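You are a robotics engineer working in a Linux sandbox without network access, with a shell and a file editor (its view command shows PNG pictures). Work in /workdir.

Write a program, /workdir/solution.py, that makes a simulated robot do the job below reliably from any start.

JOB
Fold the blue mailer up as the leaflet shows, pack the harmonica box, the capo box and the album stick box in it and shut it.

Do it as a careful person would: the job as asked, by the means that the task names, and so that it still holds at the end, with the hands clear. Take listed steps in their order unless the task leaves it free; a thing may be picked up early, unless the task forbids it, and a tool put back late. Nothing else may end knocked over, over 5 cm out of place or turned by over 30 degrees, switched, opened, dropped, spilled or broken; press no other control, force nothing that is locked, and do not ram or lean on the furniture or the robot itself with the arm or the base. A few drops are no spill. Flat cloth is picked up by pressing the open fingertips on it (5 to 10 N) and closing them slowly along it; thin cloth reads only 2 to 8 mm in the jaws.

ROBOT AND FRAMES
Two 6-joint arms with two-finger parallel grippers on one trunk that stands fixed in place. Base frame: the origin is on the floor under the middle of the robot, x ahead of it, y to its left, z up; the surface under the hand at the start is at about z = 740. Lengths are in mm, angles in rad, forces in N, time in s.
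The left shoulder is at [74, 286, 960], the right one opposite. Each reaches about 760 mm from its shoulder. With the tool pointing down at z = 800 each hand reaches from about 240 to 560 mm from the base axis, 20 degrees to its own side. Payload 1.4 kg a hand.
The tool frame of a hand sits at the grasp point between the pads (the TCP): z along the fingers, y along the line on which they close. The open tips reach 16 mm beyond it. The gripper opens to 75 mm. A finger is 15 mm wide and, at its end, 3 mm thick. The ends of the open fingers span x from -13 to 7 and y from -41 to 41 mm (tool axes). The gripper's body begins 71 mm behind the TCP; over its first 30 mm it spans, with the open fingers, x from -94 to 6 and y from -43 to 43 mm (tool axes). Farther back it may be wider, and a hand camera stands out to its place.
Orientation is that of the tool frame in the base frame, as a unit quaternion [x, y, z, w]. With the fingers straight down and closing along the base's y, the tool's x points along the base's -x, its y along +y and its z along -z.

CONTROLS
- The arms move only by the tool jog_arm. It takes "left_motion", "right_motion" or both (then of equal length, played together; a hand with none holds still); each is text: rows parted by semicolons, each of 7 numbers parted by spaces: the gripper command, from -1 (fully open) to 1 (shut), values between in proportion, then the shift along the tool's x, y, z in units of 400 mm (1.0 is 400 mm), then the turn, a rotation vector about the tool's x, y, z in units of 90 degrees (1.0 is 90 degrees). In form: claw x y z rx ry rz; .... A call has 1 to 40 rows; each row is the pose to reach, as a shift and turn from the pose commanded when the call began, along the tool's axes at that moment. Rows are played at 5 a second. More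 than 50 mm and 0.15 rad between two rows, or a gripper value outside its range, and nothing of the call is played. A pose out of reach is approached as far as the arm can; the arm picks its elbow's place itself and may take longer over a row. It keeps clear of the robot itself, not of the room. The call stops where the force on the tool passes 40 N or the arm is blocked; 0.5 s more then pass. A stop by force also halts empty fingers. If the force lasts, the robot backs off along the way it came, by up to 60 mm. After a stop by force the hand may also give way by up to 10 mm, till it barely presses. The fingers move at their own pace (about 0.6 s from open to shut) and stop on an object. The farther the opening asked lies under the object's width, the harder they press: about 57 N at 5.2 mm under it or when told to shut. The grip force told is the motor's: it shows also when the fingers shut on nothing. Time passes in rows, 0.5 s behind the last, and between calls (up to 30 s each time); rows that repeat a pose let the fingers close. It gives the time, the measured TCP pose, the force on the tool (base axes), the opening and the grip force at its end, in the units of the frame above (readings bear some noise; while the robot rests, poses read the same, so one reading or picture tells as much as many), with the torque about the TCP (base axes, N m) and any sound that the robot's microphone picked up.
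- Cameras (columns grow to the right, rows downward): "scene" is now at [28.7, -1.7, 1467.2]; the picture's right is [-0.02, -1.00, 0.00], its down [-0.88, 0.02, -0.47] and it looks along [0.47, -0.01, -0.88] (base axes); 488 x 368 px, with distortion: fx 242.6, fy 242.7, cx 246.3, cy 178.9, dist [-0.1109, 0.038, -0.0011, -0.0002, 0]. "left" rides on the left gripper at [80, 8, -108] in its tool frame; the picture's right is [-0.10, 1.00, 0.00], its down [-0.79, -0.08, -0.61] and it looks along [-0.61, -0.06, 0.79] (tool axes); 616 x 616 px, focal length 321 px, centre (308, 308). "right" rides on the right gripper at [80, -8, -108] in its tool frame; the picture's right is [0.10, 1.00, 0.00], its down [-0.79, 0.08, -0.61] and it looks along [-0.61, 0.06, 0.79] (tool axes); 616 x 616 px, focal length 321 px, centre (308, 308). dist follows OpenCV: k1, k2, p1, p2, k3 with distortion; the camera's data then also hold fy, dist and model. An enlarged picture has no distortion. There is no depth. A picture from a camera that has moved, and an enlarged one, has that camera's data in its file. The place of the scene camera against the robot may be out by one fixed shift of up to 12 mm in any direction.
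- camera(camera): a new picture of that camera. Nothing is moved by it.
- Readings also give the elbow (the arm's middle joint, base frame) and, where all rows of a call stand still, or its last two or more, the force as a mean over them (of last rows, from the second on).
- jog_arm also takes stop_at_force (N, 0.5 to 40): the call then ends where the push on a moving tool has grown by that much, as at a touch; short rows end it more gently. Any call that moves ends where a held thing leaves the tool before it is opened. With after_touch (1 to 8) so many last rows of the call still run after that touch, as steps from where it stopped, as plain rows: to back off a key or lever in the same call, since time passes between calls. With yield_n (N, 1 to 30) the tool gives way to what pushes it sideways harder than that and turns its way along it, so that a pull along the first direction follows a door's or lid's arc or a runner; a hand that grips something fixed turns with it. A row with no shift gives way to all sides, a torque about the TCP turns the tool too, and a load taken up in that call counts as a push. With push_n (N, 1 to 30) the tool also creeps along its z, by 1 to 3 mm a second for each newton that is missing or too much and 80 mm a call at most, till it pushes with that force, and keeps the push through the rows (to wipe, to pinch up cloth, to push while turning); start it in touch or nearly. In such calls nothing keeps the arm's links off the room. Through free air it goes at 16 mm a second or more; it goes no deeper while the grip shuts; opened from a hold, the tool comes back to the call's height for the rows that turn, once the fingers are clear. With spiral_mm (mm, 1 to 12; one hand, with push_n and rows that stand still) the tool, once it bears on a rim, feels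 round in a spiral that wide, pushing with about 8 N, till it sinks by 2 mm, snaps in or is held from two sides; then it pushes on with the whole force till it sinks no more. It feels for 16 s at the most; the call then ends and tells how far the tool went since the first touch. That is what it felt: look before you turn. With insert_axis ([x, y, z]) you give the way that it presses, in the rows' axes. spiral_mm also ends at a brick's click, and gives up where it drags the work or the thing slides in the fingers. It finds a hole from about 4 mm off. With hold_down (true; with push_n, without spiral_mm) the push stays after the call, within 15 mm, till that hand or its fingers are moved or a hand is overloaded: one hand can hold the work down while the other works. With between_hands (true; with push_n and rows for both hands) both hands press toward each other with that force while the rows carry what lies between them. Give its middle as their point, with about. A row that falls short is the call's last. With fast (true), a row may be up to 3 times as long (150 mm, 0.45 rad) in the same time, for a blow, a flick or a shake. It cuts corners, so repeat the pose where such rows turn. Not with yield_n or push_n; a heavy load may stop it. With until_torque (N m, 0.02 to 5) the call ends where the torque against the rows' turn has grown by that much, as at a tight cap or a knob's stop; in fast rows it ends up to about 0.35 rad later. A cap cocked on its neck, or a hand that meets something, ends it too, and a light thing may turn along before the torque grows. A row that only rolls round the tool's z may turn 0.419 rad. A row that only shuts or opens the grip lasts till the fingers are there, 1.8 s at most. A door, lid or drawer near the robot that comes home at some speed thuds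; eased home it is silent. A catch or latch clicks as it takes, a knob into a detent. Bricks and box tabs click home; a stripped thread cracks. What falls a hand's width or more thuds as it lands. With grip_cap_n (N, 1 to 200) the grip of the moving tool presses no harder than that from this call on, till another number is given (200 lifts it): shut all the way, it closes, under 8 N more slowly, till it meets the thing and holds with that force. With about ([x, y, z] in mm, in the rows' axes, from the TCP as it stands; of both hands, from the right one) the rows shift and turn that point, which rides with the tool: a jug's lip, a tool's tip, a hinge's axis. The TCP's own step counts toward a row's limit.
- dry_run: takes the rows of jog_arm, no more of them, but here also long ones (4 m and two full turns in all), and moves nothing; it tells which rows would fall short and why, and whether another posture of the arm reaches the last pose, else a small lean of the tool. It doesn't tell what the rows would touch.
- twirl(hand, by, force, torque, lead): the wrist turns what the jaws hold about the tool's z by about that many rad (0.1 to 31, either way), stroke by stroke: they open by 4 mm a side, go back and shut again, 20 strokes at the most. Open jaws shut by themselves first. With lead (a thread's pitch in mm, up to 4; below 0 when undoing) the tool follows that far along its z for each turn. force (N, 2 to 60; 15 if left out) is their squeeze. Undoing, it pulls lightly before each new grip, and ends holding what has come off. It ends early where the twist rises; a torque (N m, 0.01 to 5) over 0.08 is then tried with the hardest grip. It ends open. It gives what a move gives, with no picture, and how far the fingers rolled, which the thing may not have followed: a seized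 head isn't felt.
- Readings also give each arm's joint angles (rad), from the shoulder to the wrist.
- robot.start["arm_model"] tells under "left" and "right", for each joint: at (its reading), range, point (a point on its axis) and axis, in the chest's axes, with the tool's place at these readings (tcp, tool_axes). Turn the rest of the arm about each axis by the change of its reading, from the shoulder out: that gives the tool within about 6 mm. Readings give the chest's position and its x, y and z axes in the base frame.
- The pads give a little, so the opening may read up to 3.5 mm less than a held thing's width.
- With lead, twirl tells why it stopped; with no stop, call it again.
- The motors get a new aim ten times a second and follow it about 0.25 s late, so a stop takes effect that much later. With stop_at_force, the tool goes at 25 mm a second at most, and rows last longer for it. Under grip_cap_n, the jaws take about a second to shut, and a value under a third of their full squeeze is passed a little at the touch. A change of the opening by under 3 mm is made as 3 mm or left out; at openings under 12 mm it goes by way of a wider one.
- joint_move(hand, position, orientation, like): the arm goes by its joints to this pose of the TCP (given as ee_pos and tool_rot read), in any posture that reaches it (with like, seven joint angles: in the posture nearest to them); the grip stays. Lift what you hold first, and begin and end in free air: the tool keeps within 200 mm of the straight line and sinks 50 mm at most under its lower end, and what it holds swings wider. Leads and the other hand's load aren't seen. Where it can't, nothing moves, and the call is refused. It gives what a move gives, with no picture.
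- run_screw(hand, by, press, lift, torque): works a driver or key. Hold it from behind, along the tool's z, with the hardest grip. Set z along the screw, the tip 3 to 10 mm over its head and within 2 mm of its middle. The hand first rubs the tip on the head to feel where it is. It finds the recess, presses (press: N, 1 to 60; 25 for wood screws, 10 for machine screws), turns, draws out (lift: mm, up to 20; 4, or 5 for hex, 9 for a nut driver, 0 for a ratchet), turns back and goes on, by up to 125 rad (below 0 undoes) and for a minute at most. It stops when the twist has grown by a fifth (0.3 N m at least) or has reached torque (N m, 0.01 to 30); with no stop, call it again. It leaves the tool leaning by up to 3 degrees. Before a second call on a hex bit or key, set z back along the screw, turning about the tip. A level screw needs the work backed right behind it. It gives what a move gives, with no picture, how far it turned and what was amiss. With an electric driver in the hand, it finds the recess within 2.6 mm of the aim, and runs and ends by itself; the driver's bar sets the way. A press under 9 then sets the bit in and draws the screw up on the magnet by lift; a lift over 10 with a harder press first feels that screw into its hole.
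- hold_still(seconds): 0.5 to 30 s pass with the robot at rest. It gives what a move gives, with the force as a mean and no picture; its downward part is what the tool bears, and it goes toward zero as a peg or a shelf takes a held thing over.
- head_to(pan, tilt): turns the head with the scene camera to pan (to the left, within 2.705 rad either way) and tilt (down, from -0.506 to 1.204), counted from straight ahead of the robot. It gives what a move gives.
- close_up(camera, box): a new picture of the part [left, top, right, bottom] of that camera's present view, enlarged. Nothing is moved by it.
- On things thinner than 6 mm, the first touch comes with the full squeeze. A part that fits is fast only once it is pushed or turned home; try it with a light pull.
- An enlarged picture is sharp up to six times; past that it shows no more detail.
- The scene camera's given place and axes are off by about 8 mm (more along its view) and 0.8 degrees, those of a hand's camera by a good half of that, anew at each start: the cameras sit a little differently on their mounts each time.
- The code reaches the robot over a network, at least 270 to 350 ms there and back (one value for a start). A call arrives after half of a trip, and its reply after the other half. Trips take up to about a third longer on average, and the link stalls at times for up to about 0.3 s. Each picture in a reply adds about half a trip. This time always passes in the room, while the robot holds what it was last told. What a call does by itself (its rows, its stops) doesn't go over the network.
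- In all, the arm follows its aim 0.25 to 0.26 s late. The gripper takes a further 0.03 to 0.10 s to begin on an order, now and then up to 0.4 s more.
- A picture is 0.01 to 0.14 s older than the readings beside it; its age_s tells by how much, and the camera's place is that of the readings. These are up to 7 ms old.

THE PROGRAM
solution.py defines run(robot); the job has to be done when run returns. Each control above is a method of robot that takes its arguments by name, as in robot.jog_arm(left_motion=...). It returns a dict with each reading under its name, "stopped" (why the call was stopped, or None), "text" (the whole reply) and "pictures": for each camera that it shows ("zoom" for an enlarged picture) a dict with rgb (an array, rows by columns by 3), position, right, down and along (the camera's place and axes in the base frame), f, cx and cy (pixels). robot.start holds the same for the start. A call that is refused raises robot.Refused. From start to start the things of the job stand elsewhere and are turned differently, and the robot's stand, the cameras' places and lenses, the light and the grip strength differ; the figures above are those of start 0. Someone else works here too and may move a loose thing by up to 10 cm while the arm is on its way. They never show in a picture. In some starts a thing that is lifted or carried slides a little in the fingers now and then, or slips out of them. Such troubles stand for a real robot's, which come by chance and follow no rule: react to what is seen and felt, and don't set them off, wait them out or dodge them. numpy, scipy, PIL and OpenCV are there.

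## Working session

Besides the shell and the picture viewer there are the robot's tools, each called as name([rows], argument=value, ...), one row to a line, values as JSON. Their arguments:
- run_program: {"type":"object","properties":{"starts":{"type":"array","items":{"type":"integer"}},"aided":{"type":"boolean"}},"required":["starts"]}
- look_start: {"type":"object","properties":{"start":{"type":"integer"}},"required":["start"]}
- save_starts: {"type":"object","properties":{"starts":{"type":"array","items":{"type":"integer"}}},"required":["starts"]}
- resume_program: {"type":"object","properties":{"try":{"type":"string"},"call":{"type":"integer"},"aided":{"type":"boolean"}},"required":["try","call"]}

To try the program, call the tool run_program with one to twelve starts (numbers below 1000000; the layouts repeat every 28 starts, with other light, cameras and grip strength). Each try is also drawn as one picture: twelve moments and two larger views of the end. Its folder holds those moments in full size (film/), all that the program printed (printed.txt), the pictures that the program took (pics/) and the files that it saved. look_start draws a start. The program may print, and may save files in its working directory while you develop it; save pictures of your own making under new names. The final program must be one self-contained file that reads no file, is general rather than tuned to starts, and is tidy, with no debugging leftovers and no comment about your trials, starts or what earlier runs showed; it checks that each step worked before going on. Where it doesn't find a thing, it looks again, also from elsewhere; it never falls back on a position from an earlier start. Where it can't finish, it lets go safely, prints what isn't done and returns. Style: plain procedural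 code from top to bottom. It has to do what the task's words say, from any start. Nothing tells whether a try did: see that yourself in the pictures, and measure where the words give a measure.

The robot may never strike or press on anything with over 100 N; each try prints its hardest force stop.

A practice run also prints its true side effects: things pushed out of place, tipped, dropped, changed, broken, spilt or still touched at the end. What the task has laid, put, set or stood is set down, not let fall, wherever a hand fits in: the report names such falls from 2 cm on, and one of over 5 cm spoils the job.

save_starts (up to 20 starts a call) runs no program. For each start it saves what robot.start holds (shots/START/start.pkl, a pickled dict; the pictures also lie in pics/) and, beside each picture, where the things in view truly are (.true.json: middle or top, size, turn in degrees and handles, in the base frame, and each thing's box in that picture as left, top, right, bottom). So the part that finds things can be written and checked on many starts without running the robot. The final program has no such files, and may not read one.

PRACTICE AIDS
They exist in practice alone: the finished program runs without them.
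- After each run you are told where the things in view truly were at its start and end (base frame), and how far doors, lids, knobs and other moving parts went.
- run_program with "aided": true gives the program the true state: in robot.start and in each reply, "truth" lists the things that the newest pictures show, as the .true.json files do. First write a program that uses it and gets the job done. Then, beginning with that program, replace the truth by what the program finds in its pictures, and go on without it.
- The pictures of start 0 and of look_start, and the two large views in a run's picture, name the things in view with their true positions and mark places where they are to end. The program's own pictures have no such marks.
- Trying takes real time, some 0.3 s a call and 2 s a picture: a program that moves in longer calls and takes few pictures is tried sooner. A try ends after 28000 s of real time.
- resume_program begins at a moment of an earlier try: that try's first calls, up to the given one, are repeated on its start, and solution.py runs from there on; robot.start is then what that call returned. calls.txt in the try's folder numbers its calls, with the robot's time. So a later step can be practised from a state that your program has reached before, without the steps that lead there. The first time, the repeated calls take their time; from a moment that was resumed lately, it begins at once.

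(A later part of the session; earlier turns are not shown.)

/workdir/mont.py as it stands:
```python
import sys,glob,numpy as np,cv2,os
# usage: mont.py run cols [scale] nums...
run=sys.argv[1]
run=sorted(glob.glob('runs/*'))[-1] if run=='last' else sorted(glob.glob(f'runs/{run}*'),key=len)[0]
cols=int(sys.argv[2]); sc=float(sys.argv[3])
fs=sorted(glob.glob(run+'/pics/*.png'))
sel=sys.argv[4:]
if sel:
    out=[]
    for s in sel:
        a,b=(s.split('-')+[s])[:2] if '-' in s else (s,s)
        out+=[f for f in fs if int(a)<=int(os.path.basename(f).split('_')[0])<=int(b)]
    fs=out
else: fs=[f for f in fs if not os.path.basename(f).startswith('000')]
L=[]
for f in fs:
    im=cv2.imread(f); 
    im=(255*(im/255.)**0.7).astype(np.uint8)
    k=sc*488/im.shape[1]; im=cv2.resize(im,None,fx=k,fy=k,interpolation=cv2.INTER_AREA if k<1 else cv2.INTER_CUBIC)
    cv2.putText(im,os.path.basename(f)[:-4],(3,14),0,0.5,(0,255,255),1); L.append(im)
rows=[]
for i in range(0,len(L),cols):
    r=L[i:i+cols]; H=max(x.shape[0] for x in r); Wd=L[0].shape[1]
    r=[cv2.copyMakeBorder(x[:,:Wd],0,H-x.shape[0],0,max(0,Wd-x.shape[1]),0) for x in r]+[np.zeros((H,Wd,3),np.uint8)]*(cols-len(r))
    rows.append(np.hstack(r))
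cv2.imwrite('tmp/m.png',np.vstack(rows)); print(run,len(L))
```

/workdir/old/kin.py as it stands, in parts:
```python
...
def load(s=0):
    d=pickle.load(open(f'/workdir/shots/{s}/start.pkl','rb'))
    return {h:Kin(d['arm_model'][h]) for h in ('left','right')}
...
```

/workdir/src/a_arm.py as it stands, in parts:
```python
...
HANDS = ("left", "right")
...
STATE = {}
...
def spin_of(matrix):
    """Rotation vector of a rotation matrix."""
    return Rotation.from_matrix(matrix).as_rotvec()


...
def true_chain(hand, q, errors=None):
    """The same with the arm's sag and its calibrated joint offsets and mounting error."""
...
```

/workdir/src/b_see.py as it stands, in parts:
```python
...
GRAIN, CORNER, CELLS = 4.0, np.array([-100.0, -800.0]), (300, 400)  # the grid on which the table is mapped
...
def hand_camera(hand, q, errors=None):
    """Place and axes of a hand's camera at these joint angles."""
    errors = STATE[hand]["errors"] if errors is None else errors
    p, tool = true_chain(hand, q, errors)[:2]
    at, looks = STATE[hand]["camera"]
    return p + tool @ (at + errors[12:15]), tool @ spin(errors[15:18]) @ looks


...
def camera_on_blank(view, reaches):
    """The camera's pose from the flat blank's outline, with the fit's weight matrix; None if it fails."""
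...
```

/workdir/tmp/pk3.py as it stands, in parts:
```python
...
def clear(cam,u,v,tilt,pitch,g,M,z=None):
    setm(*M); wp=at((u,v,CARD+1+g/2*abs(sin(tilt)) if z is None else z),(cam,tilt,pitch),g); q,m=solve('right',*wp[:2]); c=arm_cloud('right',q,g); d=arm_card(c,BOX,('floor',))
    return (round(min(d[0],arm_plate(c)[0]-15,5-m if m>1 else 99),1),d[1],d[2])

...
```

```bash
cd /workdir && grep -v STOP runs/075_start115/out.txt | cut -c1-190 | grep -v ' lack ' | awk '/== lift_back_wall/{n++} n>=1' | head -70
```

```text
[156] == lift_back_wall 92 t=397
[178] look q=0.0 (337,237,18) err [-1.8 -1.4 -0.9] front=15-1 back=23+1 lid=6-4 li=17-1 lw=23+6 ri=17-3
[189] before rise r tip [34.5  3.4  2.2] err [ 1.5  6.3 -0.6] F [ 1 -1  7] op 0  | bw=47 fw=15 liw=17 llw=26 riw=17 | off [ 2  7 -2] tilt 0
[191]   end lift_back_wall    bw=47 fw=15 liw=17 llw=26 | off [ 2  7 -2] tilt 0
[192] look q=0.0 (344,237,16) err [ 0.1 -0.6 -0.7] front=15-5 back=47-2 lid=1+1 li=17-2 lw=26-11 ri=17-6
[192] == carry_by_side [400. 155. -70.] t=478
[202] == carry right [400. 155. -70.] t=502
[206]   end carry    bw=45 fw=15 liw=17 riw=33 rwt=5 | off [ 1 11 -1] tilt 0
[209]   end carry_by_side    fw=15 liw=17 llw=26 | off [ 2 16 -1] tilt 20
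[210] look q=4.5 (414,157,19) err [-1.8 -1.6 -0. ] front=15+16 back=45-25 lid=0+7 li=17+7 lw=26+0 ri=22+4
[211] look q=2.0 (423,161,19) err [ 8.1  2.3 -0.1] front=15+16 back=45-28 lid=0+8 li=17+4 lw=26-10 ri=22+1
[211] == carry_by_side [370. 170. -65.] t=518
[211] TROUBLE a place is out of the right hand's reach carry_by_side
[212] look q=1.2 (421,161,19) err [ 5.6  2.2 -0.2] front=15+35 back=45-33 lid=0+15 li=17+5 lw=26-6 ri=22+3
[213] look q=1.3 (420,161,19) err [ 4.6  2.  -0.2] front=15+36 back=45-32 lid=0+15 li=17+3 lw=26-5 ri=22+4
[213] == slide_flat [340. 245. -65.] t=518
[229]   end slide_flat    bw=5 l=11 llw=26 riw=21 | off [12 -2  0] tilt 5
[231] look q=0.0 (343,233,25) err [-0.2 -0.2 -0.5] front=15+5 back=5-7 lid=11+4 li=18+2 lw=26+2 ri=21+1
[231] == lift_back_wall 92 t=559
[254] look q=0.0 (348,231,21) err [-1.5 -1.1 -0.7] front=15-3 back=21+1 lid=17-4 li=18-1 lw=29+3 ri=21+1
[265] before rise r tip [33.9  0.1  1.7] err [ 2.7  2.2 -1.1] F [ 1 -1  8] op 0  | bw=36 fw=15 l=13 llw=30 riw=21
[267]   end lift_back_wall    bw=36 fw=15 l=13 liw=18 llw=30
[268] look q=0.0 (350,232,21) err [-0.1 -0.5 -0.7] front=15-5 back=36+3 lid=13-7 li=18-2 lw=30+4 ri=21-4
[268] == lift_back_wall 98 t=641
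[286] before rise r tip [36.2 -0.6  1.3] err [ 1.2 -0.6 -1.5] F [ 1 -2  8] op 0  | bw=45 fw=15 l=14 llw=30 riw=21
[288]   end lift_back_wall    bw=45 fw=15 l=14 liw=18 llw=30
[289] look q=0.0 (350,232,21) err [-0.3 -0.5 -0.6] front=15-5 back=45-1 lid=14-3 li=18-2 lw=30-1 ri=21-5
[289] == carry_by_side [420. 170. -75.] t=692
[299] == carry right [420. 170. -75.] t=717
[304]   end carry    bw=43 fw=15 l=13 liw=18 riw=33 rwt=5
[307]   end carry_by_side    fw=15 liw=18 llw=29
[308] look q=0.0 (419,171,15) err [-0.8 -1.4 -0.3] front=15-4 back=43+1 lid=13-5 li=18-2 lw=29+1 ri=22-3
[308] == raise_back_wall 150 t=734
[332]   end raise_back_wall    l=15 liw=18 llw=30
[333] look q=0.0 (419,170,15) err [-1.8 -1.5 -0.3] front=15-2 back=143-59 lid=15+3 li=18-1 lw=30+0 ri=22-2
[333] == raise_front_wall 140 t=798
[335]   >> the left forearm leant on something, up to 9 N
[342]   >> the left forearm leant on something, up to 18 N
[343]   >> the left forearm leant on something, up to 18 N
[344]   >> the left forearm leant on something, up to 16 N
[345]   >> the left forearm leant on something, up to 12 N
[346]   >> the left forearm leant on something, up to 15 N
[347]   >> the left forearm leant on something, up to 14 N
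[348]   >> the left forearm leant on something, up to 13 N
[349]   >> the left forearm leant on something, up to 13 N
[350]   >> the left forearm leant on something, up to 13 N
[351]   >> the left forearm leant on something, up to 12 N
[352]   >> the left forearm leant on something, up to 12 N
[353]   >> the left forearm leant on something, up to 12 N
[354]   >> the left forearm leant on something, up to 11 N
[355]   >> the left forearm leant on something, up to 10 N
[356]   >> the left forearm leant on something, up to 13 N
[357]   >> the left forearm leant on something, up to 13 N
[358]   >> the left forearm leant on something, up to 11 N
[359]   >> the left forearm leant on something, up to 11 N
[360]   >> the left forearm leant on something, up to 10 N
[361]   >> the left forearm leant on something, up to 10 N
[362]   >> the left forearm leant on something, up to 9 N
[363]   >> the left forearm leant on something, up to 9 N
[364]   >> the left forearm leant on something, up to 8 N
[365]   >> the left forearm leant on something, up to 11 N
[366]   >> the left forearm leant on something, up to 11 N
[367]   end raise_front_wall    fw=85 lfe=-7 liw=18 llw=30 | off [-3 -2 -3] tilt 0
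[368] look q=0.5 (415,172,12) err [-0.4 -1.3 -0.5] front=85-0 back=-0+56 lid=104-74 li=18-2 lw=30+6 ri=22-3
[368] MARK walls
[368] == take_hold right t=877
[369] look q=1.5 (415,172,12) err [-0.4 -0.5 -0.5] front=85-1 back=-0+28 lid=104-61 li=18-2 lw=30+2 ri=22-4
[380]   end take_hold    bw=21 fw=87 l=60 lfe=-7 rfe=-7 riw=22 | off [-1  4  1] tilt 0
[381] look q=0.9 (419,173,12) err [ 1.1 -1.1 -0.3] front=87-1 back=21-4 lid=60-4 li=18-2 lw=30-3 ri=22-0
[381] == carry right [440. 155. -90.] t=902
```

```bash
cd /workdir && grep -v STOP runs/075_start137/out.txt | cut -c1-170 | awk '/== lift_back_wall/{n++} n<1' | head -50; grep -v STOP runs/075_start137/out.txt | cut -c1-150 | grep ' lack ' | head -22; cat > tmp/lg.py <<'E'
import sys,pickle,numpy as np,glob
np.set_printoptions(precision=1,suppress=True,linewidth=200)
for run in sys.argv[1:]:
  for f in sorted(glob.glob(f'/workdir/runs/{run}*/mark_cal.pkl')):
    n,st=pickle.load(open(f,'rb'))
    for h in ('left','right'):
        e=st[h]['errors']; print(f.split('/')[-2][4:],h[0],'q',np.degrees(e[:6]),'sh',e[6:9],'lean',np.degrees(e[9:12]),'play',(st[h]['usual'][0]*1000).round(),'bias',(st[h]['usual'][1]*1000).round())
E
python3 tmp/lg.py 075 072_start4
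```

```text
[11]   >> stopped in row 18 (right hand): the arm was blocked; the commanded pose is now the measured one
[12]   >> stopped in row 5 (right hand): the arm was blocked; the commanded pose is now the measured one
[17]   >> stopped in row 17 (right hand): the arm was blocked; the commanded pose is now the measured one
[20]   >> stopped in row 20 (right hand): the arm was blocked; the commanded pose is now the measured one
[23]   >> stopped in row 13 (right hand): the arm was blocked; the commanded pose is now the measured one
[28]   >> stopped in row 11 (right hand): the arm was blocked; the commanded pose is now the measured one
[54] MARK cal
[55] look q=0.1 (304,292,17) err [-0.4 -0.1 -0. ] lid=-0+0
[55] == loosen left wing 1.0 t=138
[68]   end loosen  0.3  llw=16
[69] look q=0.0 (303,292,17) err [-0.6  0.2  0.1] lid=0+0 lw=16+0
[69] == loosen right inner 1.0 t=175
[81]   end loosen  0.3  llw=16
[82] look q=0.1 (304,292,17) err [-0.3 -0.4  0.2] lid=-0+0 lw=16+0 ri=17-5
[82] == slide_flat [320. 275. -60.] t=214
[85]   >> stopped in row 3 (right hand): the arm was blocked; the commanded pose is now the measured one
[94]   end slide_flat    llw=16 riw=17 | off [-6  3 -2] tilt 0
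[96] look q=0.1 (318,282,28) err [-0.8 -0.   0.8] lid=0+0 lw=16-1 ri=17-4
[96] == loosen front 1.0 t=251
[109]   end loosen  0.3  fw=14 llw=16
[110] look q=0.1 (317,281,28) err [-0.8 -0.6  0.7] front=14-3 lid=0+0 lw=16-0 ri=17-2
[110] == slide_flat [ 300.  275. -105.] t=290
[113]   >> stopped in row 3 (right hand): the arm was blocked; the commanded pose is now the measured one
[117]   >> stopped in row 3 (right hand): the arm was blocked; the commanded pose is now the measured one
[127]   end slide_flat    llw=16 riw=17 | off [20 17 18] tilt 0
[129] look q=10.2 (298,267,-11) err [-13.   16.5 -13.2] front=15+28 lid=0+7 lw=16-11 ri=17+28
[130] look q=0.0 (311,251,3) err [ 0.2 -0.4  0.6] front=15-4 lid=0-0 lw=16+1 ri=17-8
[130] == slide_flat [ 300.  245. -105.] t=333
[133]   >> stopped in row 3 (right hand): the arm was blocked; the commanded pose is now the measured one
[143]   end slide_flat    llw=16 riw=17 | off [0 9 4] tilt 0
[145] look q=0.0 (308,242,-11) err [-0.2 -0.5  0.4] front=15-2 lid=0+0 lw=16+1 ri=17-3
[145] == loosen left inner 1.0 t=369
[159]   end loosen  0.3  fw=15 liw=16 llw=16
[160] look q=0.0 (308,242,-11) err [-0.3 -0.9  0.6] front=15+2 lid=0+0 li=16+1 lw=16+3 ri=17-6
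[160] == slide_flat [310. 245. -60.] t=407
[179]   >> stopped in row 8 (right hand): the arm was blocked; the commanded pose is now the measured one
[180]   end slide_flat    llw=16 riw=17 | off [-21  -7 -13] tilt 0
[182] look q=4.9 (310,254,24) err [16.7 -5.6  7.4] front=15-26 lid=0-6 li=17+19 lw=16+19 ri=17-28
[183] look q=0.0 (293,260,17) err [-0.6 -0.5  0.6] front=15-8 lid=0-0 li=17-2 lw=16+2 ri=17-6
[183] == slide_flat [320. 260. -60.] t=450
[196]   end slide_flat    fw=15 llw=16 riw=17 | off [-5 -1 -2] tilt 0
[198] look q=0.1 (316,264,28) err [-0.7  0.2  0.3] front=15-4 lid=0+0 li=17+1 lw=16+0 ri=17-2
[201]     r tip [33 -1 17] lack [2 1 6] ff [0. 0. 0.] op 0 bw=-0 fw=15 llw=16
[202]     r tip [34  2 23] lack [0 0 0] ff [0. 0. 0.] op 0 bw=-0 fw=15 llw=16
[203]     r tip [33  2 21] lack [  2  -2 -10] ff [0. 0. 0.] op 0 bw=-0 fw=15 llw=16
[204]     r tip [36 -1  9] lack [-1  1  2] ff [0. 0. 0.] op 0 bw=-0 fw=15 llw=16
[205]     r tip [34 -2 10] lack [0 0 0] ff [0. 0. 0.] op 0 bw=-0 fw=15 llw=16
[207]     l tip [-167  201   33] lack [ 0 -2  1] ff [0. 0. 0.] op 40 bw=0 fw=15 l=-0 llw=16
[211]     l tip [-106  190   34] lack [0 5 6] ff [ 0.5 -0.1  0.4] op 40 bw=2 fw=15 l=0 llw=29
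[212]     l tip [-96 186  54] lack [0 1 5] ff [0.5 0.3 1.5] op 40 bw=9 fw=15 l=4 llw=33 | off [ 2  3 -2] tilt 0
[213]     l tip [-91 178  74] lack [ 3 -1  4] ff [ 0.4 -0.   2.7] op 40 bw=16 fw=15 l=6 llw=39 | off [ 3  5 -2] tilt 0
[214]     l tip [-89 166  92] lack [ 2 -1  4] ff [ 0.8 -0.5  3.2] op 40 bw=25 fw=15 l=6 llw=40 | off [ 3  5 -3] tilt 1
[215]     l tip [-89 150 107] lack [2 0 3] ff [ 0.8 -1.   3.1] op 40 bw=35 fw=15 l=6 llw=40 | off [ 3  5 -3] tilt 1
[216]     l tip [-89 131 120] lack [2 1 2] ff [ 1.  -1.1  2.9] op 40 bw=46 fw=15 l=6 llw=41 | off [ 3  6 -3] tilt 0
[217]     l tip [-89 113 127] lack [2 0 5] ff [ 1.4 -1.   2.5] op 40 bw=54 fw=15 l=6 llw=44 | off [ 3  6 -3] tilt 0
[222]     l tip [-85 178  49] lack [3 5 5] ff [ 0.  -0.2  0.5] op 0 bw=34 fw=15 l=0 llw=44 | off [ 2  3 -3] tilt 0
[223]     l tip [-83 167  77] lack [1 2 3] ff [0.6 0.1 1.3] op 0 bw=41 fw=15 l=1 llw=53 | off [ 2  4 -3] tilt 0
[224]     l tip [-84 149  98] lack [2 2 2] ff [ 0.7 -0.2  1.8] op 0 bw=51 fw=15 l=3 llw=51 | off [ 2  4 -3] tilt 0
[225]     l tip [-84 129 115] lack [ 3 -1  2] ff [ 1.1 -0.1  1.8] op 0 bw=62 fw=15 l=5 llw=42 | off [ 2  4 -3] tilt 0
[226]     l tip [-78 111 130] lack [ 5 -9 -1] ff [ 1.7 -0.4  1.7] op 0 bw=73 fw=15 l=5 llw=28 | off [ 3  6 -4] tilt 0
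[227]     l tip [-65  74 138] lack [-1  1 -3] ff [ 2.7 -1.6  0.9] op 0 bw=89 fw=15 l=6 llw=26 | off [ 4  7 -4] tilt 0
[228]     l tip [-62  56 137] lack [0 4 0] ff [ 0.  -1.8 -0.1] op 0 bw=96 fw=15 l=6 llw=26 | off [ 4  6 -4] tilt 0
[229]     l tip [-63  55 137] lack [0 5 0] ff [ 0.2 -1.2 -0.1] op 0 bw=96 fw=15 l=6 llw=26 | off [ 4  6 -3] tilt 0
start115 l q [ 0.   0.4 -0.7  2.9 -0.3  1.3] sh [-3.3 -3.  -0.3] lean [-0.3 -0.6 -0. ] play [ 7. 17. 14. 11. 11. 11.] bias [-1. -1. -2.  2. -1. -1.]
start115 r q [-0.3  0.1 -1.3 -3.2 -1.1  0.4] sh [-30.4  -7.5   0.1] lean [ 0.1 -0.5 -0.1] play [ 8. 29. 11. 12. 11. 11.] bias [-0. -3.  2. -2. -1.  1.]
start117 l q [ 0.6 -0.2  0.  -1.2  2.5 -2.8] sh [  3.5 -31.4   1.4] lean [-0.2 -0.5 -0.3] play [ 7. 21. 13. 13. 10. 11.] bias [-2.  1. -5. -0. -1. -1.]
start117 r q [-0.3  0.1  0.2  2.3 -0.6 -2.6] sh [ 12.8 -24.8  -5. ] lean [ 0.1 -1.3 -0.2] play [ 8. 24. 14. 11. 11.  9.] bias [-0.  1. -3.  2.  0.  1.]
start137 l q [ 0.1  0.3 -0.4  1.7  0.3 -2.9] sh [ 1.3  5.9 -0.5] lean [-0.4 -0.9 -0. ] play [ 5. 16. 15. 11. 14. 11.] bias [-0.  0. -3. -1.  2.  0.]
start137 r q [-0.4  1.2 -3.2 10.9 -3.2 -1.8] sh [26.3 -5.1 -0.1] lean [-0.8 -0.1 -0.2] play [ 9. 29. 13. 11. 13. 11.] bias [-0. -2. -5. -1. -2. -0.]
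start151 l q [-0.1 -0.2 -0.3  1.9 -1.  -0.3] sh [-2.6 -8.8 -0.8] lean [-0.  -0.5  0. ] play [ 9. 18. 14. 10. 13. 10.] bias [ 1. -1. -2. -2.  2.  2.]
start151 r q [-0.1 -0.6 -0.1  0.2  0.1  1.6] sh [-10.8 -10.2   0.6] lean [-0.1 -0.4 -0.1] play [ 8. 31. 11. 14. 14.  9.] bias [-0. -3. -5. -1.  1. -1.]
start43 l q [-0.1 -0.3 -0.  -5.8  0.1 -0.7] sh [-12.6 -19.5   5.3] lean [-0.1 -0.3  0. ] play [ 9. 15. 13. 11. 15. 12.] bias [-1.  2. -4.  0. -0. -1.]
start43 r q [ 0.6 -0.4 -1.3 -1.1  2.2  4.2] sh [  2.5 -21.5  -2.7] lean [-0.  -0.3  0.3] play [ 8. 26. 16. 12. 13. 11.] bias [ 0. -3.  1. -3. -0. -1.]
start44 l q [-0.3  0.2  0.  -0.  -1.8  1.7] sh [17.5 -4.7  1.2] lean [-0.  -0.9  0.2] play [ 8. 18. 14. 10. 14. 11.] bias [-0.  0. -3.  0.  1.  0.]
start44 r q [-0.1 -0.1 -0.7  1.1 -0.5  5.2] sh [ 19.1 -12.4  -0.3] lean [-0.1 -0.5 -0. ] play [ 7. 30. 16. 15. 13. 12.] bias [-0. -4. -0. -1. -0. -0.]
start45 l q [-0.5 -0.2 -0.6 -2.2 -1.7  4.4] sh [-16.7   8.    2.4] lean [ 0.1 -0.3  0.3] play [ 8. 24. 16. 11. 12. 13.] bias [-0. -1. -2. -1.  1. -1.]
start45 r q [ 0.2 -0.2 -0.   0.7 -0.2 -1.4] sh [1.4 4.  0.6] lean [-0.2 -0.8  0.1] play [ 7. 29.  9. 11. 14. 12.] bias [-0. -4.  4. -6.  1.  0.]
start46 l q [-0.7 -0.2 -0.1  1.4 -3.2  0.8] sh [  7.4 -12.2   2.3] lean [ 0.1 -0.2  0.4] play [ 7. 22. 13. 13. 15. 11.] bias [-1. -1. -5.  1.  1. -2.]
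start46 r q [-0.  -0.6  0.1  1.6 -0.3  0.1] sh [  9.8 -17.1  -3.4] lean [ 0.1 -0.6 -0. ] play [ 9. 29. 13. 12. 14. 12.] bias [-1. -3. -7.  3.  1. -1.]
start47 l q [ 0.6 -0.6  0.1 -2.7  1.7 -4.4] sh [-5.2 -6.3  3.3] lean [ 0.1 -0.  -0.3] play [ 8. 18. 12. 12. 12. 12.] bias [-0.  0. -1. -1.  0.  1.]
start47 r q [ 0.2 -0.7 -0.   0.2  1.8  2.3] sh [ 2.1 -2.1 -0.7] lean [ 0.3 -0.1  0.1] play [ 7. 27. 11. 11. 14. 11.] bias [ 0. -1. -5. -2.  1.  0.]
start48 l q [-0.4  0.1  0.3  3.5 -0.7 -0.7] sh [ 6.4 -8.  -0.7] lean [ 0.2 -0.9  0.2] play [ 8. 23. 15. 13. 13. 12.] bias [ 2. -0. -4.  2.  2.  0.]
start48 r q [ 0.4 -0.5 -0.6  1.7  0.1  2.6] sh [  0.1 -10.3  -5.1] lean [ 0.  -0.3  0.2] play [ 6. 28. 14.  8. 14. 11.] bias [-1. -4.  5. -4. -1. -0.]
start49 l q [-0.5 -0.1 -0.   2.6 -1.2  0.4] sh [18.  -6.2 -1.3] lean [-0.  -0.7  0.3] play [ 8. 22. 16. 12. 13. 10.] bias [-0.  1. -3. -3.  3.  0.]
start49 r q [ 0.7 -0.5 -0.4  1.5  1.8  2.3] sh [16.3 -8.2 -4.3] lean [ 0.1 -0.6  0.4] play [ 7. 27. 15. 11. 13. 12.] bias [-1.  1. -4.  0.  1. -0.]
```

```bash
cd /workdir && cat > tmp/l2.py <<'E'
import sys,pickle,numpy as np
np.set_printoptions(precision=1,suppress=True,linewidth=200)
log,views=pickle.load(open(f'/workdir/runs/{sys.argv[1]}/log.pkl','rb'))
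h={'l':'left','r':'right'}[sys.argv[2]]
for a,b in zip(sys.argv[3::2],sys.argv[4::2]):
  for n,name,arms,truth,m,F in log:
    if int(a)<=n<=int(b) and name not in('camera','close_up'):
        q,s,g,o=arms[h]; print(n,name[:5],'q',np.degrees(q).round(),'sent-q',np.degrees(s-q),'goal-q',np.degrees(g-q).round(),'op %.0f'%o,'F',F[h].round())
E
python3 tmp/l2.py 075_start137 r 5 30 240 253 354 360; grep -n "def calibrate" -B42 -A45 src/b_see.py | cut -d- -f2- | cut -c1-135
```

```text
5 jog_a q [62. 39. 64. 45. 91.  0.] sent-q [ 0.1  1.6 -0.9 -0.6 -0.7  0.4] goal-q [-0.  0. -0.  0. -1. -0.] op 0 F [-1. -2. -0.]
7 jog_a q [ 49.  50.  67.  35.  57. -66.] sent-q [-0.5  1.1 -0.6 -0.3 -0.9 -0.4] goal-q [-0. -0. -1.  0. -0.  0.] op 0 F [-2. -2.  0.]
9 jog_a q [66. 61. 46. 29. 81.  0.] sent-q [ 0.3  1.6 -1.2 -0.6  0.5  0.7] goal-q [ 0.  0. -0. -0. -0.  0.] op 0 F [-2. -3. -0.]
11 jog_a q [ 62.  60.  50.  25.  95. -68.] sent-q [-0.6 -1.9  0.5 -0.8  1.1 -0.7] goal-q [-0. -1. -0. -0.  1. -0.] op 0 F [-1. -0. -1.]
12 jog_a q [ 62.  60.  49.  25.  95. -68.] sent-q [-0.  -1.9 -0.7 -0.7  0.8 -0.6] goal-q [ 0. -1.  0. -0.  0. -0.] op 0 F [-0. -1. -1.]
13 jog_a q [ 62.  60.  50.  25.  95. -68.] sent-q [-0.  -1.8  0.2 -0.8  0.7 -0.2] goal-q [ 0. -0. -1. -0.  0. -0.] op 0 F [ 2.  3. -0.]
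15 jog_a q [50. 64. 43. 52. 55.  2.] sent-q [-0.5  1.5 -0.7  0.6 -1.2  0.7] goal-q [-0.  0.  0. -0. -0.  0.] op 0 F [-1. -1.  0.]
17 jog_a q [55. 61. 49. 21. 67. 65.] sent-q [ 0.8 -1.5 -0.2 -0.5  1.   1. ] goal-q [ 1.  0. -1.  0.  0.  0.] op 0 F [ 3.  3. -0.]
18 jog_a q [55. 62. 48. 21. 67. 66.] sent-q [ 0.5  1.3  0.  -0.1  0.8  0.7] goal-q [ 0. -0.  1. -1.  0.  0.] op 0 F [-3. -4. -0.]
20 jog_a q [ 70.  58.  60.  16. 119.  -8.] sent-q [ 0.3 -2.6  1.9 -1.8  0.8 -1.2] goal-q [-0. -1.  2. -1.  0. -1.] op 0 F [ 1.  3. -0.]
21 jog_a q [ 70.  57.  61.  15. 119.  -9.] sent-q [-0.6 -1.9  0.6 -1.   0.6 -0.8] goal-q [-0. -0.  0. -0. -0. -0.] op 0 F [ 1.  3. -1.]
23 jog_a q [62. 47. 58. 34. 93. 32.] sent-q [-0.7 -2.1  0.4  0.  -1.1  0.6] goal-q [-0. -0.  1. -0. -0. -0.] op 0 F [-0.  0. -1.]
24 jog_a q [62. 46. 59. 34. 93. 32.] sent-q [-0.  -1.8  0.6 -0.9 -0.4 -0.7] goal-q [ 0.  0.  0. -0. -0. -0.] op 0 F [2. 3. 0.]
26 jog_a q [ 63.  56.  53.   4.  84. -27.] sent-q [ 0.7  1.8 -1.6 -0.8 -0.5 -0.8] goal-q [ 0.  0. -1. -0.  1. -0.] op 0 F [-2. -4. -0.]
28 jog_a q [56. 54. 49. 24. 94.  4.] sent-q [-0.2 -0.7 -2.4  1.9  0.6  0.8] goal-q [ 0.  1. -2.  2. -0.  0.] op 0 F [-0. -0. -1.]
29 jog_a q [56. 55. 48. 25. 94.  4.] sent-q [ 0.7  2.  -1.9  1.1 -0.3  0.3] goal-q [ 0.  0. -1.  1.  0. -0.] op 0 F [-2. -4. -0.]
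240 jog_a q [30. 53. 91.  4. 43. 24.] sent-q [-0.3 -2.2  0.4 -0.6 -0.5 -0.2] goal-q [ 0. -0. -0. -1.  0.  0.] op 20 F [ 0.  1. -1.]
241 jog_a q [30. 53. 91.  5. 43. 24.] sent-q [-0.3 -2.2  0.5 -0.7 -0.5 -0.2] goal-q [ 0. -0.  0. -1.  0.  0.] op 8 F [ 0.  1. -1.]
242 jog_a q [30. 52. 91.  5. 42. 24.] sent-q [-0.3 -1.5  0.5 -0.7  0.9 -0.2] goal-q [ 0.  0.  0. -1.  1.  0.] op 3 F [ 0.  1. -1.]
243 jog_a q [30. 52. 91.  5. 42. 24.] sent-q [-0.3 -1.5  0.5 -0.7  0.9 -0.2] goal-q [ 0.  0.  0. -1.  1.  0.] op 3 F [-0.  1. -1.]
244 jog_a q [18. 74. 40. 53. 35. -8.] sent-q [-0.3  3.8 -1.1  3.3  3.5 -0.6] goal-q [ 0.  2. -0.  3.  4.  0.] op 3 F [-2. -0.  4.]
245 jog_a q [19. 76. 42. 56. 36. -8.] sent-q [ 0.4  3.  -3.2  1.4  4.2 -0.4] goal-q [-0.  0. -2. -0.  4.  0.] op 3 F [-1. -1.  4.]
246 jog_a q [19. 77. 41. 56. 39. -7.] sent-q [-0.5  3.1 -3.5 -1.   2.5  0.3] goal-q [-0.  0. -1. -0.  1. -0.] op 3 F [-6. -1.  3.]
247 jog_a q [18. 76. 44. 55. 37. -7.] sent-q [-0.1  3.7 -7.6 -0.1  5.  -0.5] goal-q [ 0.  1. -4.  1.  2. -0.] op 3 F [-13.  -3.   6.]
248 jog_a q [18. 78. 45. 56. 37. -7.] sent-q [ 0.4  2.1 -9.  -0.4  6.1 -1.2] goal-q [ 0. -2. -5. -0.  2. -1.] op 30 F [-23.  -4.   9.]
249 jog_a q [19. 73. 40. 53. 43. -8.] sent-q [ 0.3  1.5 -4.5  2.7 -0.2  0.1] goal-q [-0.  3. -0.  3. -4.  1.] op 30 F [-0. -0. -1.]
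250 jog_a q [ 17.  75.  42.  56.  42. -11.] sent-q [ -1.8   2.9 -27.3  21.3   1.6  -1.5] goal-q [ -2.   5. -23.  20.  -2.  -1.] op 30 F [-1.  0.  0.]
251 jog_a q [ 15.  79.  41.  57.  34. -10.] sent-q [ -0.   -0.8 -26.   20.4   6.7  -2. ] goal-q [  0.   1. -22.  19.   5.  -1.] op 30 F [ 3. -0.  1.]
252 jog_a q [ 16.  77.  41.  56.  39. -11.] sent-q [ -0.6   1.6 -26.5  21.9   4.8  -1.4] goal-q [ -0.   3. -22.  21.   1.  -1.] op 29 F [-1. -1.  3.]
253 jog_a q [-38.   6.  92.  74.  90. -29.] sent-q [-0.2  0.7 -0.3  1.3  0.9 -0.1] goal-q [ 0.  3. -1.  1.  0.  1.] op 0 F [ 1. -1.  0.]
354 jog_a q [ 55.  23. 111.   7.  77. -44.] sent-q [ 0.3  0.5 -0.2 -0.1 -1.6  0.1] goal-q [-0. -1. -1.  1. -1.  1.] op 45 F [-1. -1.  1.]
355 jog_a q [ 67.  30. 129. -28. 101. -39.] sent-q [-0.3  2.2 -0.9 -3.8 -0.3  1.6] goal-q [-1.  1. -1. -3. -1.  1.] op 45 F [ -8. -10.  19.]
356 jog_a q [ 67.  31. 128. -30. 100. -38.] sent-q [-1.   2.1 -1.8 -3.  -0.6  1.9] goal-q [-0. -0. -1. -1.  0.  0.] op 45 F [-8. -9. 16.]
357 jog_a q [ 67.  31. 128. -30. 100. -38.] sent-q [-0.1  0.  -0.1  0.1  0.   0. ] goal-q [-0.  0. -0.  0.  0.  0.] op 45 F [1. 1. 0.]
358 jog_a q [ 67.  32. 129. -31. 100. -36.] sent-q [-0.9  5.8 -0.8 -0.4 -1.1  0.7] goal-q [-0.  2. -1. -3.  0. -2.] op 44 F [-12. -13.  29.]
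359 jog_a q [ 67.  31. 128. -31. 100. -37.] sent-q [-0.8 -1.3 -1.2 -0.3 -0.7  0.5] goal-q [-0.  1. -0. -1. -0. -1.] op 45 F [0. 0. 0.]
360 jog_a q [ 66.  31. 128. -31. 100. -36.] sent-q [0. 0. 0. 0. 0. 0.] goal-q [0. 0. 0. 0. 0. 0.] op 45 F [-0. -0. -0.]
    points, outward = place(points), heading(outward)
    maps = blueness(view["rgb"]), cv2.GaussianBlur(view["rgb"][..., 0].astype(np.float32), (0, 0), 0.8)
    for reach in reaches:
        found, normal, good = blue_edges(view, points, outward, maps, reach)
        if good.sum() < 50:
            return None

        def gaps(change):
            return ((project(nudged(view, change), points[good]) - found[good]) * normal[good]).sum(1)

        change = np.zeros(6)
        for k in range(6):
            gap = gaps(change)
            slopes = np.column_stack([(gaps(change + d) - gap) / d.sum() for d in np.diag([0.1] * 3 + [1e-4] * 3)])
            weight = 1 / (1 + (gap / max(0.7, reach / (3 + 2 * k))) ** 2)
            firmness = slopes.T @ (slopes * weight[:, None])
            change -= np.linalg.solve(firmness + reach * np.diag([0.01] * 3 + [10] * 3), slopes.T @ (weight * gap))
        gap = gaps(change)
        view = nudged(view, change)
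    if (np.abs(gap) < 1.2).sum() < max(60, 0.75 * len(gap)):
        return None
    return dict(view, firmness=firmness)


def fit_arm(hand, sights):
    """Joint offsets, mounting error and camera error that explain the camera poses seen."""
    spread = np.r_[[0.02, 0.02, 0.02, 0.06, 0.03, 0.035], [15, 12, 6], [0.008, 0.008, 0.015], [5] * 3, [0.007] * 3]
    floor = np.diag([0.4] * 3 + [0.002] * 3) ** 2
    whiten = [np.linalg.inv(np.linalg.cholesky(2 * np.linalg.inv(s["firmness"]) + floor)) for s in sights]

    def misfit(scaled):
        errors, rows = scaled * spread, [scaled]
        for sight, weight in zip(sights, whiten):
            at, looks = hand_camera(hand, sight["joints"], errors)
            rows.append(weight @ np.r_[at - sight["at"], spin_of(looks @ sight["axes"].T)])
        return np.concatenate(rows)

    fit = least_squares(misfit, STATE[hand]["errors"] / spread, loss="soft_l1", f_scale=2.0, max_nfev=30)
    STATE[hand]["errors"] = fit.x * spread
    return np.abs(fit.fun[18:]).reshape(-1, 6).max(1)


238:def calibrate_arm(hand):
    """Look at the flat blank from several sides and fit the arm's errors to the pictures."""
    side = 1 if hand == "right" else -1
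    foot = STATE[hand]["point"][0]
    sights = []
    # tip place in the mailer's frame, lean outward and inward from the shoulder, roll
    for u, v, z, out, inward, roll in (
            (60, 40, 190, 0, 0, 0), (150, 40, 110, 10, 30, -60), (20, -10, 100, 35, 10, 0), (-30, 60, 120, 15, -25, 60),
            (60, 150, 110, 5, 0, -75), (130, 10, 90, -15, 35, 10), (40, 40, 130, 30, 20, 70), (80, 60, 90, 10, -20, -20),
            (100, 0, 160, 10, 0, 30), (0, 100, 160, 25, 10, -30), (120, 100, 150, 20, 0, 0)):
        p = place([side * u, v, z])
        p[0] = max(p[0], 290)
        ahead = unit((p - foot) * [1, 1, 0])
        across = np.cross(UP, ahead)
        for extra, back in ((0, 0), (0, -30), (10, 0), (20, 0), (20, 25), (30, 25), (30, 60), (30, 100)):
            tool = turn(across, -out - extra) @ turn(ahead, side * inward) @ axes(-UP, across) @ turn(UP, side * roll)
            q, miss = solve(hand, p - back * ahead, tool, margin=0.15)
            if miss < 1 and q[2] > 0.7 and room_of_arm(hand, (p - back * ahead)[None], tool[None], 0, 0)[0] > 0:
                break
        else:
            continue
        if not travel(**{hand: (q, 0.0)}, rest=4):
            continue
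        note_lag(hand)
        sight = camera_on_blank(hand_view(hand), (45, 45, 25, 12, 6, 3, 3) if len(sights) < 3 else (25, 12, 6, 3, 3))
        if sight is not None:
            sights.append(sight)
            misfits = fit_arm(hand, sights)
        if len(sights) >= 10:
            break
    return len(sights) >= 5 and np.median(misfits) < 3.5 and (misfits > 7).sum() <= 1


def distances(mask):
    """For each cell of the table's grid, the mm to a mask on it; below zero within the mask."""
    outside, inside = (cv2.distanceTransform(part.astype(np.uint8), cv2.DIST_L2, 5) for part in (~mask, mask))
    return GRAIN * (outside - inside)


def map_table(view):
    """Note the colours of wood and card, where the table is free and what else in the picture is bluish."""
    blue = blueness(view["rgb"])
    blank = fill(np.zeros(blue.shape, np.uint8), project(view, place(blank_shape())) - 0.5, 1) > 0
    around = grown(blank, 9) & ~grown(blank, 4)
    card, wood = np.median(blue[grown(blank, -3)]), np.percentile(blue[around], 35)
    STATE["tones"] = wood + (card - wood) * np.array([0.25, 0.65])
    STATE["behind"] = dict(view, blue=np.where(grown(blank, 3), wood, cv2.dilate(blue, np.ones((3, 3)))).astype(np.float32))

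    logs = np.log(cv2.GaussianBlur(view["rgb"].astype(np.float32), (0, 0), 1) + 6)
    logs -= np.median(logs[around & (blue < STATE["tones"][0])], axis=0)
    shade = logs.mean(2)
    plain = (np.abs(logs - shade[..., None]).max(2) < 0.13) & (shade > -1)
    plain, blank = (from_above(view, mask.astype(np.float32), TABLE) > 0.5 for mask in (plain, grown(blank, 3)))
    middle = np.abs(CORNER[1] + GRAIN * np.arange(CELLS[1]) - 100) < 400
    share = (plain & ~blank & middle).sum(1) / np.maximum((~blank & middle).sum(1), 1)
    edge = np.argmax(np.convolve(share > 0.5, np.ones(8), "valid") == 8)
    things = ~(plain | blank)
    things[:edge + 4] = False
    things = grown(grown(things, -4), 4)
    leaflet = things & (from_above(view, ((blue > STATE["tones"][0]) & (shade > -0.1)).astype(np.float32), TABLE) > 0.5)
    leaflet[:edge + 80] = False
    leaflet = grown(grown(np.maximum.accumulate(grown(leaflet, -1)), 14), -12)
    STATE.update(edge=CORNER[0] + GRAIN * edge, low=distances(things), tall=distances(leaflet))


303:def calibrate_scene():
    """Find the blank and set the scene camera's pose by its outline."""
    given = refresh_scene()
    if find_blank(STATE["scene"]) < 0.6:
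        return False
    outline = place(blank_outline()[0])
    view = camera_on_blank(scene_view(outline + 0.08 * (outline - outline.mean(0))), (14, 8, 4, 3, 3))
    if view is None:
        return False
    twist = np.degrees(spin_of(STATE["scene"]["axes"] @ view["axes"].T)[2])
    middle = place([0, 0, 0])
    STATE["scene"].update(at=middle + turn(UP, twist) @ (view["at"] - middle), axes=turn(UP, twist) @ view["axes"])
    STATE["scene error"] = STATE["scene"]["at"] - given["at"], given["axes"].T @ STATE["scene"]["axes"]
    STATE["mailer"][2] += twist
    map_table(STATE["scene"])
    return True


def begin(robot):
    STATE.clear()
    STATE.update(robot=robot, reading=robot.start, folds={}, clicks=0, head=robot.start["head pan, tilt"], gaze=GAZES[0])
    STATE["scene error"] = np.zeros(3), np.eye(3)
    STATE["scene size"] = np.array(robot.start["pictures"]["scene"]["rgb"].shape[1::-1])
    for hand in HANDS:
        set_up_arm(hand, robot.start)
        view = view_of(robot.start["pictures"][hand])
        STATE[hand]["camera"] = (CAMERA_AT[hand], pose(hand)[1].T @ view["axes"])
        swing(hand, PARKED)


def survey():
    """Find the blank and calibrate the cameras and arms on it."""
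    for _ in range(3):
        if not looking_round(calibrate_scene):
            break
        for hand in HANDS[::-1]:
            good = calibrate_arm(hand)
            move(**{hand: (aim(hand)[0] + 60 * UP,)}, rest=0)
            travel(**{hand: (PARKED, 0.0)})
            if not good:
                break
        else:
            return
    raise Trouble("the flat mailer was not found")
```

```bash
cd /workdir && cat > tmp/l3.py <<'E'
import sys,pickle,numpy as np,cv2,glob
sys.path.insert(0,'/workdir')
src=''.join(open(f).read() for f in sorted(glob.glob('/workdir/src/*.py'))); exec(src)
np.set_printoptions(precision=1,suppress=True,linewidth=200)
run=sys.argv[1]
log,views=pickle.load(open(f'/workdir/runs/{run}/log.pkl','rb'))
n,st=pickle.load(open(f'/workdir/runs/{run}/mark_cal.pkl','rb')); STATE.update(st)
for v in views:
    if 'joints2' in v:
        print(v['n'],[ (v['arms'][h][0][0]-true_chain(h,v['joints2'][h])[0])[2].round(1) for h in HANDS],end='; ')
print()
for v in views[-1:]: print({k:(t.get('centre'),t.get('size')) for k,t in v['truth'].items() if 'mailer' not in k})
T={}
for e in log:
    for t in e[3] or []: T[t['name']]=t
print({k:(t.get('centre'),t.get('size'),t.get('yaw')) for k,t in T.items() if 'mailer' not in k and 'plug' not in k})
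im=np.dstack([(STATE['low']<0)*255,(STATE['tall']<0)*255,STATE['low']*0]).astype(np.uint8)[::-1,::-1]
sc=cv2.imdecode(views[0]['png'],1)[...,::-1]
k=sc.shape[0]/im.shape[0]; im=cv2.resize(im,None,fx=k,fy=k); im=im[:sc.shape[0]]
cv2.imwrite('/workdir/tmp/m.png',np.hstack([sc[:im.shape[0]],im])); print(CORNER,GRAIN,CELLS)
E
python3 tmp/l3.py 075_start137 2>&1 | sed 's/np.float64//g'; python3 mont.py 075_start137 2 1.3 3; cp tmp/m.png tmp/m1.png; python3 tmp/l3.py 075_start137 >/dev/null
```

```text
55 [(0.0), (0.0)]; 69 [(0.0), (0.0)]; 82 [(0.0), (0.0)]; 96 [(0.0), (0.0)]; 110 [(0.0), (0.0)]; 129 [(0.0), (0.0)]; 130 [(0.0), (0.0)]; 145 [(0.0), (0.0)]; 160 [(0.0), (0.0)]; 182 [(0.0), (0.0)]; 183 [(0.0), (0.0)]; 198 [(0.0), (0.0)]; 220 [(1.2), (0.0)]; 234 [(1.2), (0.0)]; 254 [(1.2), (1.4)]; 276 [(1.2), (1.6)]; 299 [(1.2), (1.0)]; 328 [(1.2), (1.0)]; 345 [(1.2), (1.3)]; 371 [(1.2), (-1.2)]; 372 [(1.2), (-1.2)]; 390 [(-0.0), (-1.2)]; 417 [(-0.0), (-2.4)]; 418 [(-0.0), (-2.4)]; 434 [(0.3), (-2.4)]; 459 [(0.3), (-3.6)]; 460 [(0.3), (-3.6)]; 461 [(0.3), (-3.6)]; 478 [(0.1), (-3.6)]; 500 [(0.1), (-3.6)]; 530 [(0.1), (-3.5)]; 531 [(0.1), (-3.5)]; 556 [(0.1), (-2.1)]; 557 [(0.1), (-2.1)]; 574 [(-0.9), (-2.1)]; 600 [(-0.9), (-3.1)]; 601 [(-0.9), (-3.1)]; 
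{'harmonica box': ([272.0, -109.0, 756.0], [108.0, 34.0, 17.0]), 'capo box': ([336.0, -141.0, 756.0], [85.0, 45.0, 16.0]), 'album stick box': ([401.0, -172.0, 756.0], [70.0, 40.0, 16.0]), 'purple mini plug': ([442.0, 757.0, 754.0], [11.0, 11.0, 41.0]), 'order board': ([336.0, -141.0, 744.0], [140.0, 220.0, 8.0]), 'red mini plug': ([442.0, 789.0, 754.0], [11.0, 11.0, 41.0])}
{'harmonica box': ([272.0, -109.0, 756.0], [108.0, 34.0, 17.0], 64.0), 'capo box': ([336.0, -141.0, 756.0], [85.0, 45.0, 16.0], 64.0), 'album stick box': ([401.0, -172.0, 756.0], [70.0, 40.0, 16.0], 64.0), 'order board': ([336.0, -141.0, 744.0], [140.0, 220.0, 8.0], 64.0), 'merch bin': ([640.0, -263.0, 782.0], [126.0, 300.0, 85.0], -90.0), 'red kids t-shirt': ([652.0, -268.0, 784.0], None, None)}
[-100. -800.] 4.0 (300, 400)
runs/075_start137 1
```

View /workdir/tmp/m1.png

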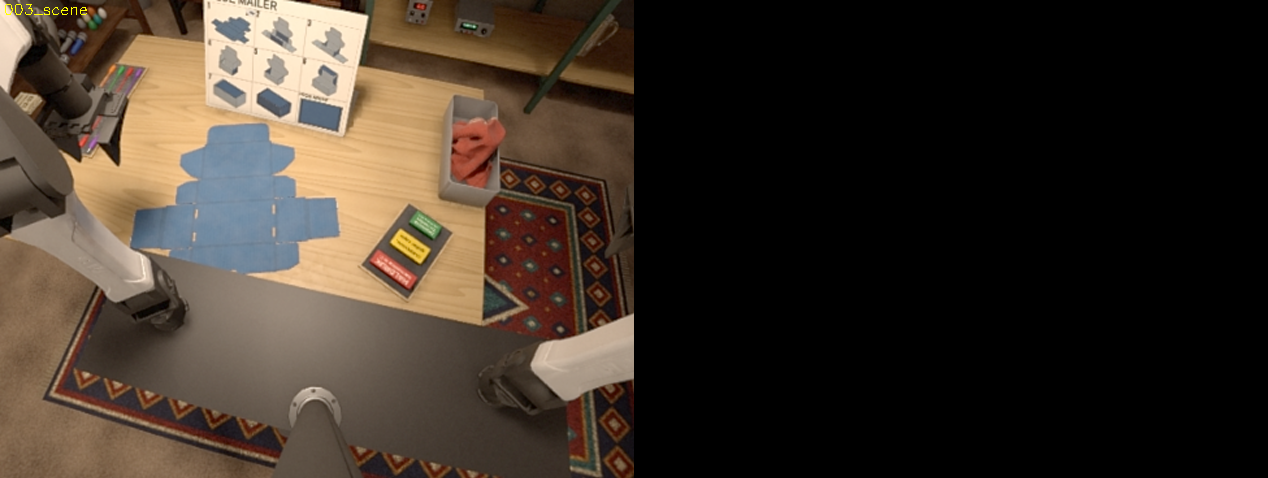

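```bash
cd /workdir && grep -n "def hand_camera" -A22 src/b_see.py | cut -d- -f2-; cat > tmp/cal2.py <<'E'
import sys,pickle,numpy as np,cv2,glob
src=''.join(open(f).read() for f in sorted(glob.glob('/workdir/src/*.py'))); exec(src)
np.set_printoptions(precision=1,suppress=True,linewidth=200)
def load(run):
    log,views=pickle.load(open(f'/workdir/runs/{run}/log.pkl','rb'))
    n,st=pickle.load(open(f'/workdir/runs/{run}/mark_cal.pkl','rb')); STATE.clear(); STATE.update(st)
    out={h:[] for h in HANDS}
    for v in views:
        if v['n']<=n and 'joints' in v:
            v=dict(v,rgb=cv2.imdecode(v['png'],1))
            h=min(HANDS,key=lambda h:np.linalg.norm(v['arms'][h][0][0]-v['at']))
            v['at'],v['axes']=hand_camera(h,v['joints'],STATE[h]['errors'])
            s=camera_on_blank(v,(25,12,6,3,3))
            if s is not None: out[h].append({k:s[k] for k in ('at','axes','joints','firmness')})
    return out
if __name__=='__main__':
  for run in sys.argv[1:]:
    S=load(run)
    for h in HANDS:
        e=STATE[h]['errors']; print(run,h,len(S[h]),'cam',e[12:15],np.degrees(e[15:18]))
        for s in S[h]:
            at,looks=hand_camera(h,s['joints'],e)
            print('  q',np.degrees(s['joints']).round(),'d',at-s['at'],'rot',np.degrees(spin_of(looks@s['axes'].T)))
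E
python3 tmp/cal2.py 075_start137
```

```text
88:def hand_camera(hand, q, errors=None):
    """Place and axes of a hand's camera at these joint angles."""
    errors = STATE[hand]["errors"] if errors is None else errors
    p, tool = true_chain(hand, q, errors)[:2]
    at, looks = STATE[hand]["camera"]
    return p + tool @ (at + errors[12:15]), tool @ spin(errors[15:18]) @ looks


def hand_view(hand):
    view = view_of(call("camera", camera=hand)["pictures"][hand])
    view["at"], view["axes"] = hand_camera(hand, joints(hand))
    return dict(view, joints=joints(hand))


def blueness(rgb):
    soft = cv2.GaussianBlur(rgb.astype(np.float32), (0, 0), 0.8)
    return (soft[..., 2] - soft[..., 0]) / (soft[..., 2] + soft[..., 0] + 12)


def from_above(view, image, height):
    """An image laid out on the table's grid at a level plane: rows along x and columns along y."""
    points = np.dstack([CORNER + GRAIN * np.indices(CELLS).transpose(1, 2, 0), np.full(CELLS, height)])
    pixels = project(view, points.reshape(-1, 3)).reshape(*CELLS, 2) - 0.5
075_start137 left 10 cam [ 3.3 -3.2 -0.3] [-0.   0.9  0.1]
  q [-12.  11. 103.  65.  90.   0.] d [ 0.1 -2.1  0.2] rot [ 0.4 -0.1  0.2]
  q [-41.   8. 128.  37.  59. -68.] d [-0.4 -0.1  0.3] rot [-0.   0.1  0.1]
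  q [ 11.   7. 125.  34. 117.  71.] d [-1.2  1.6  1.5] rot [-0.3  0.1 -0.2]
  q [ -7.  27. 101.  45.  90. -65.] d [-0.1 -0.4  1.2] rot [0.1 0.1 0.1]
  q [-44.  37. 105.  61.  61.  -5.] d [-0.4  0.1  0.1] rot [-0.  0.  0.]
  q [-32.  -3. 145.  16.  60.  50.] d [ 0.3 -1.3 -0.2] rot [ 0.2 -0.   0.1]
  q [ -3.  19. 121.  34. 112.  -2.] d [-0.2  0.1 -0.6] rot [ 0.1 -0.3 -0.1]
  q [-24.  -4. 126.  46.  90.  29.] d [-0.9  0.9 -0.7] rot [-0.2 -0.2 -0.2]
  q [ -4.   3. 121.  29.  80. -27.] d [ 1.3  1.6 -0.7] rot [-0.3  0.1 -0.4]
  q [-23.   8. 117.  33.  91.   4.] d [ 0.4 -1.1  0.3] rot [0.3 0.2 0. ]
075_start137 right 10 cam [-2.9 -1.5  7.1] [ 1.2  1.1 -0. ]
  q [62. 39. 64. 45. 91.  0.] d [-0.5 -0.2  0.1] rot [ 0.3 -0.  -0.3]
  q [ 49.  50.  67.  35.  57. -66.] d [-0.6  0.3 -0.5] rot [ 0.2 -0.  -0.1]
  q [66. 61. 46. 29. 81.  0.] d [-2.  -0.2 -0.7] rot [-0.1  0.1 -0.1]
  q [ 62.  60.  50.  25.  95. -68.] d [ 0.8 -0.7  0.9] rot [-0.3  0.  -0.1]
  q [50. 64. 43. 52. 55.  2.] d [ 1.9  3.5 -0.7] rot [ 0.2 -0.1 -0.4]
  q [55. 62. 48. 21. 67. 66.] d [-1.4  2.6  0.2] rot [-0.4  0.1  0. ]
  q [ 70.  57.  61.  15. 119.  -9.] d [-0.5 -0.7  1.5] rot [-0.1  0.  -0. ]
  q [62. 46. 59. 34. 93. 32.] d [-0.5  1.1  2.7] rot [-0.1 -0.1 -0.3]
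  q [ 63.  56.  53.   4.  84. -27.] d [-4.5 -1.1 -1.2] rot [ 0.3 -0.3 -0. ]
  q [56. 55. 48. 25. 94.  4.] d [-2.6  0.6  3.4] rot [-0.6  0.1 -0.3]
```

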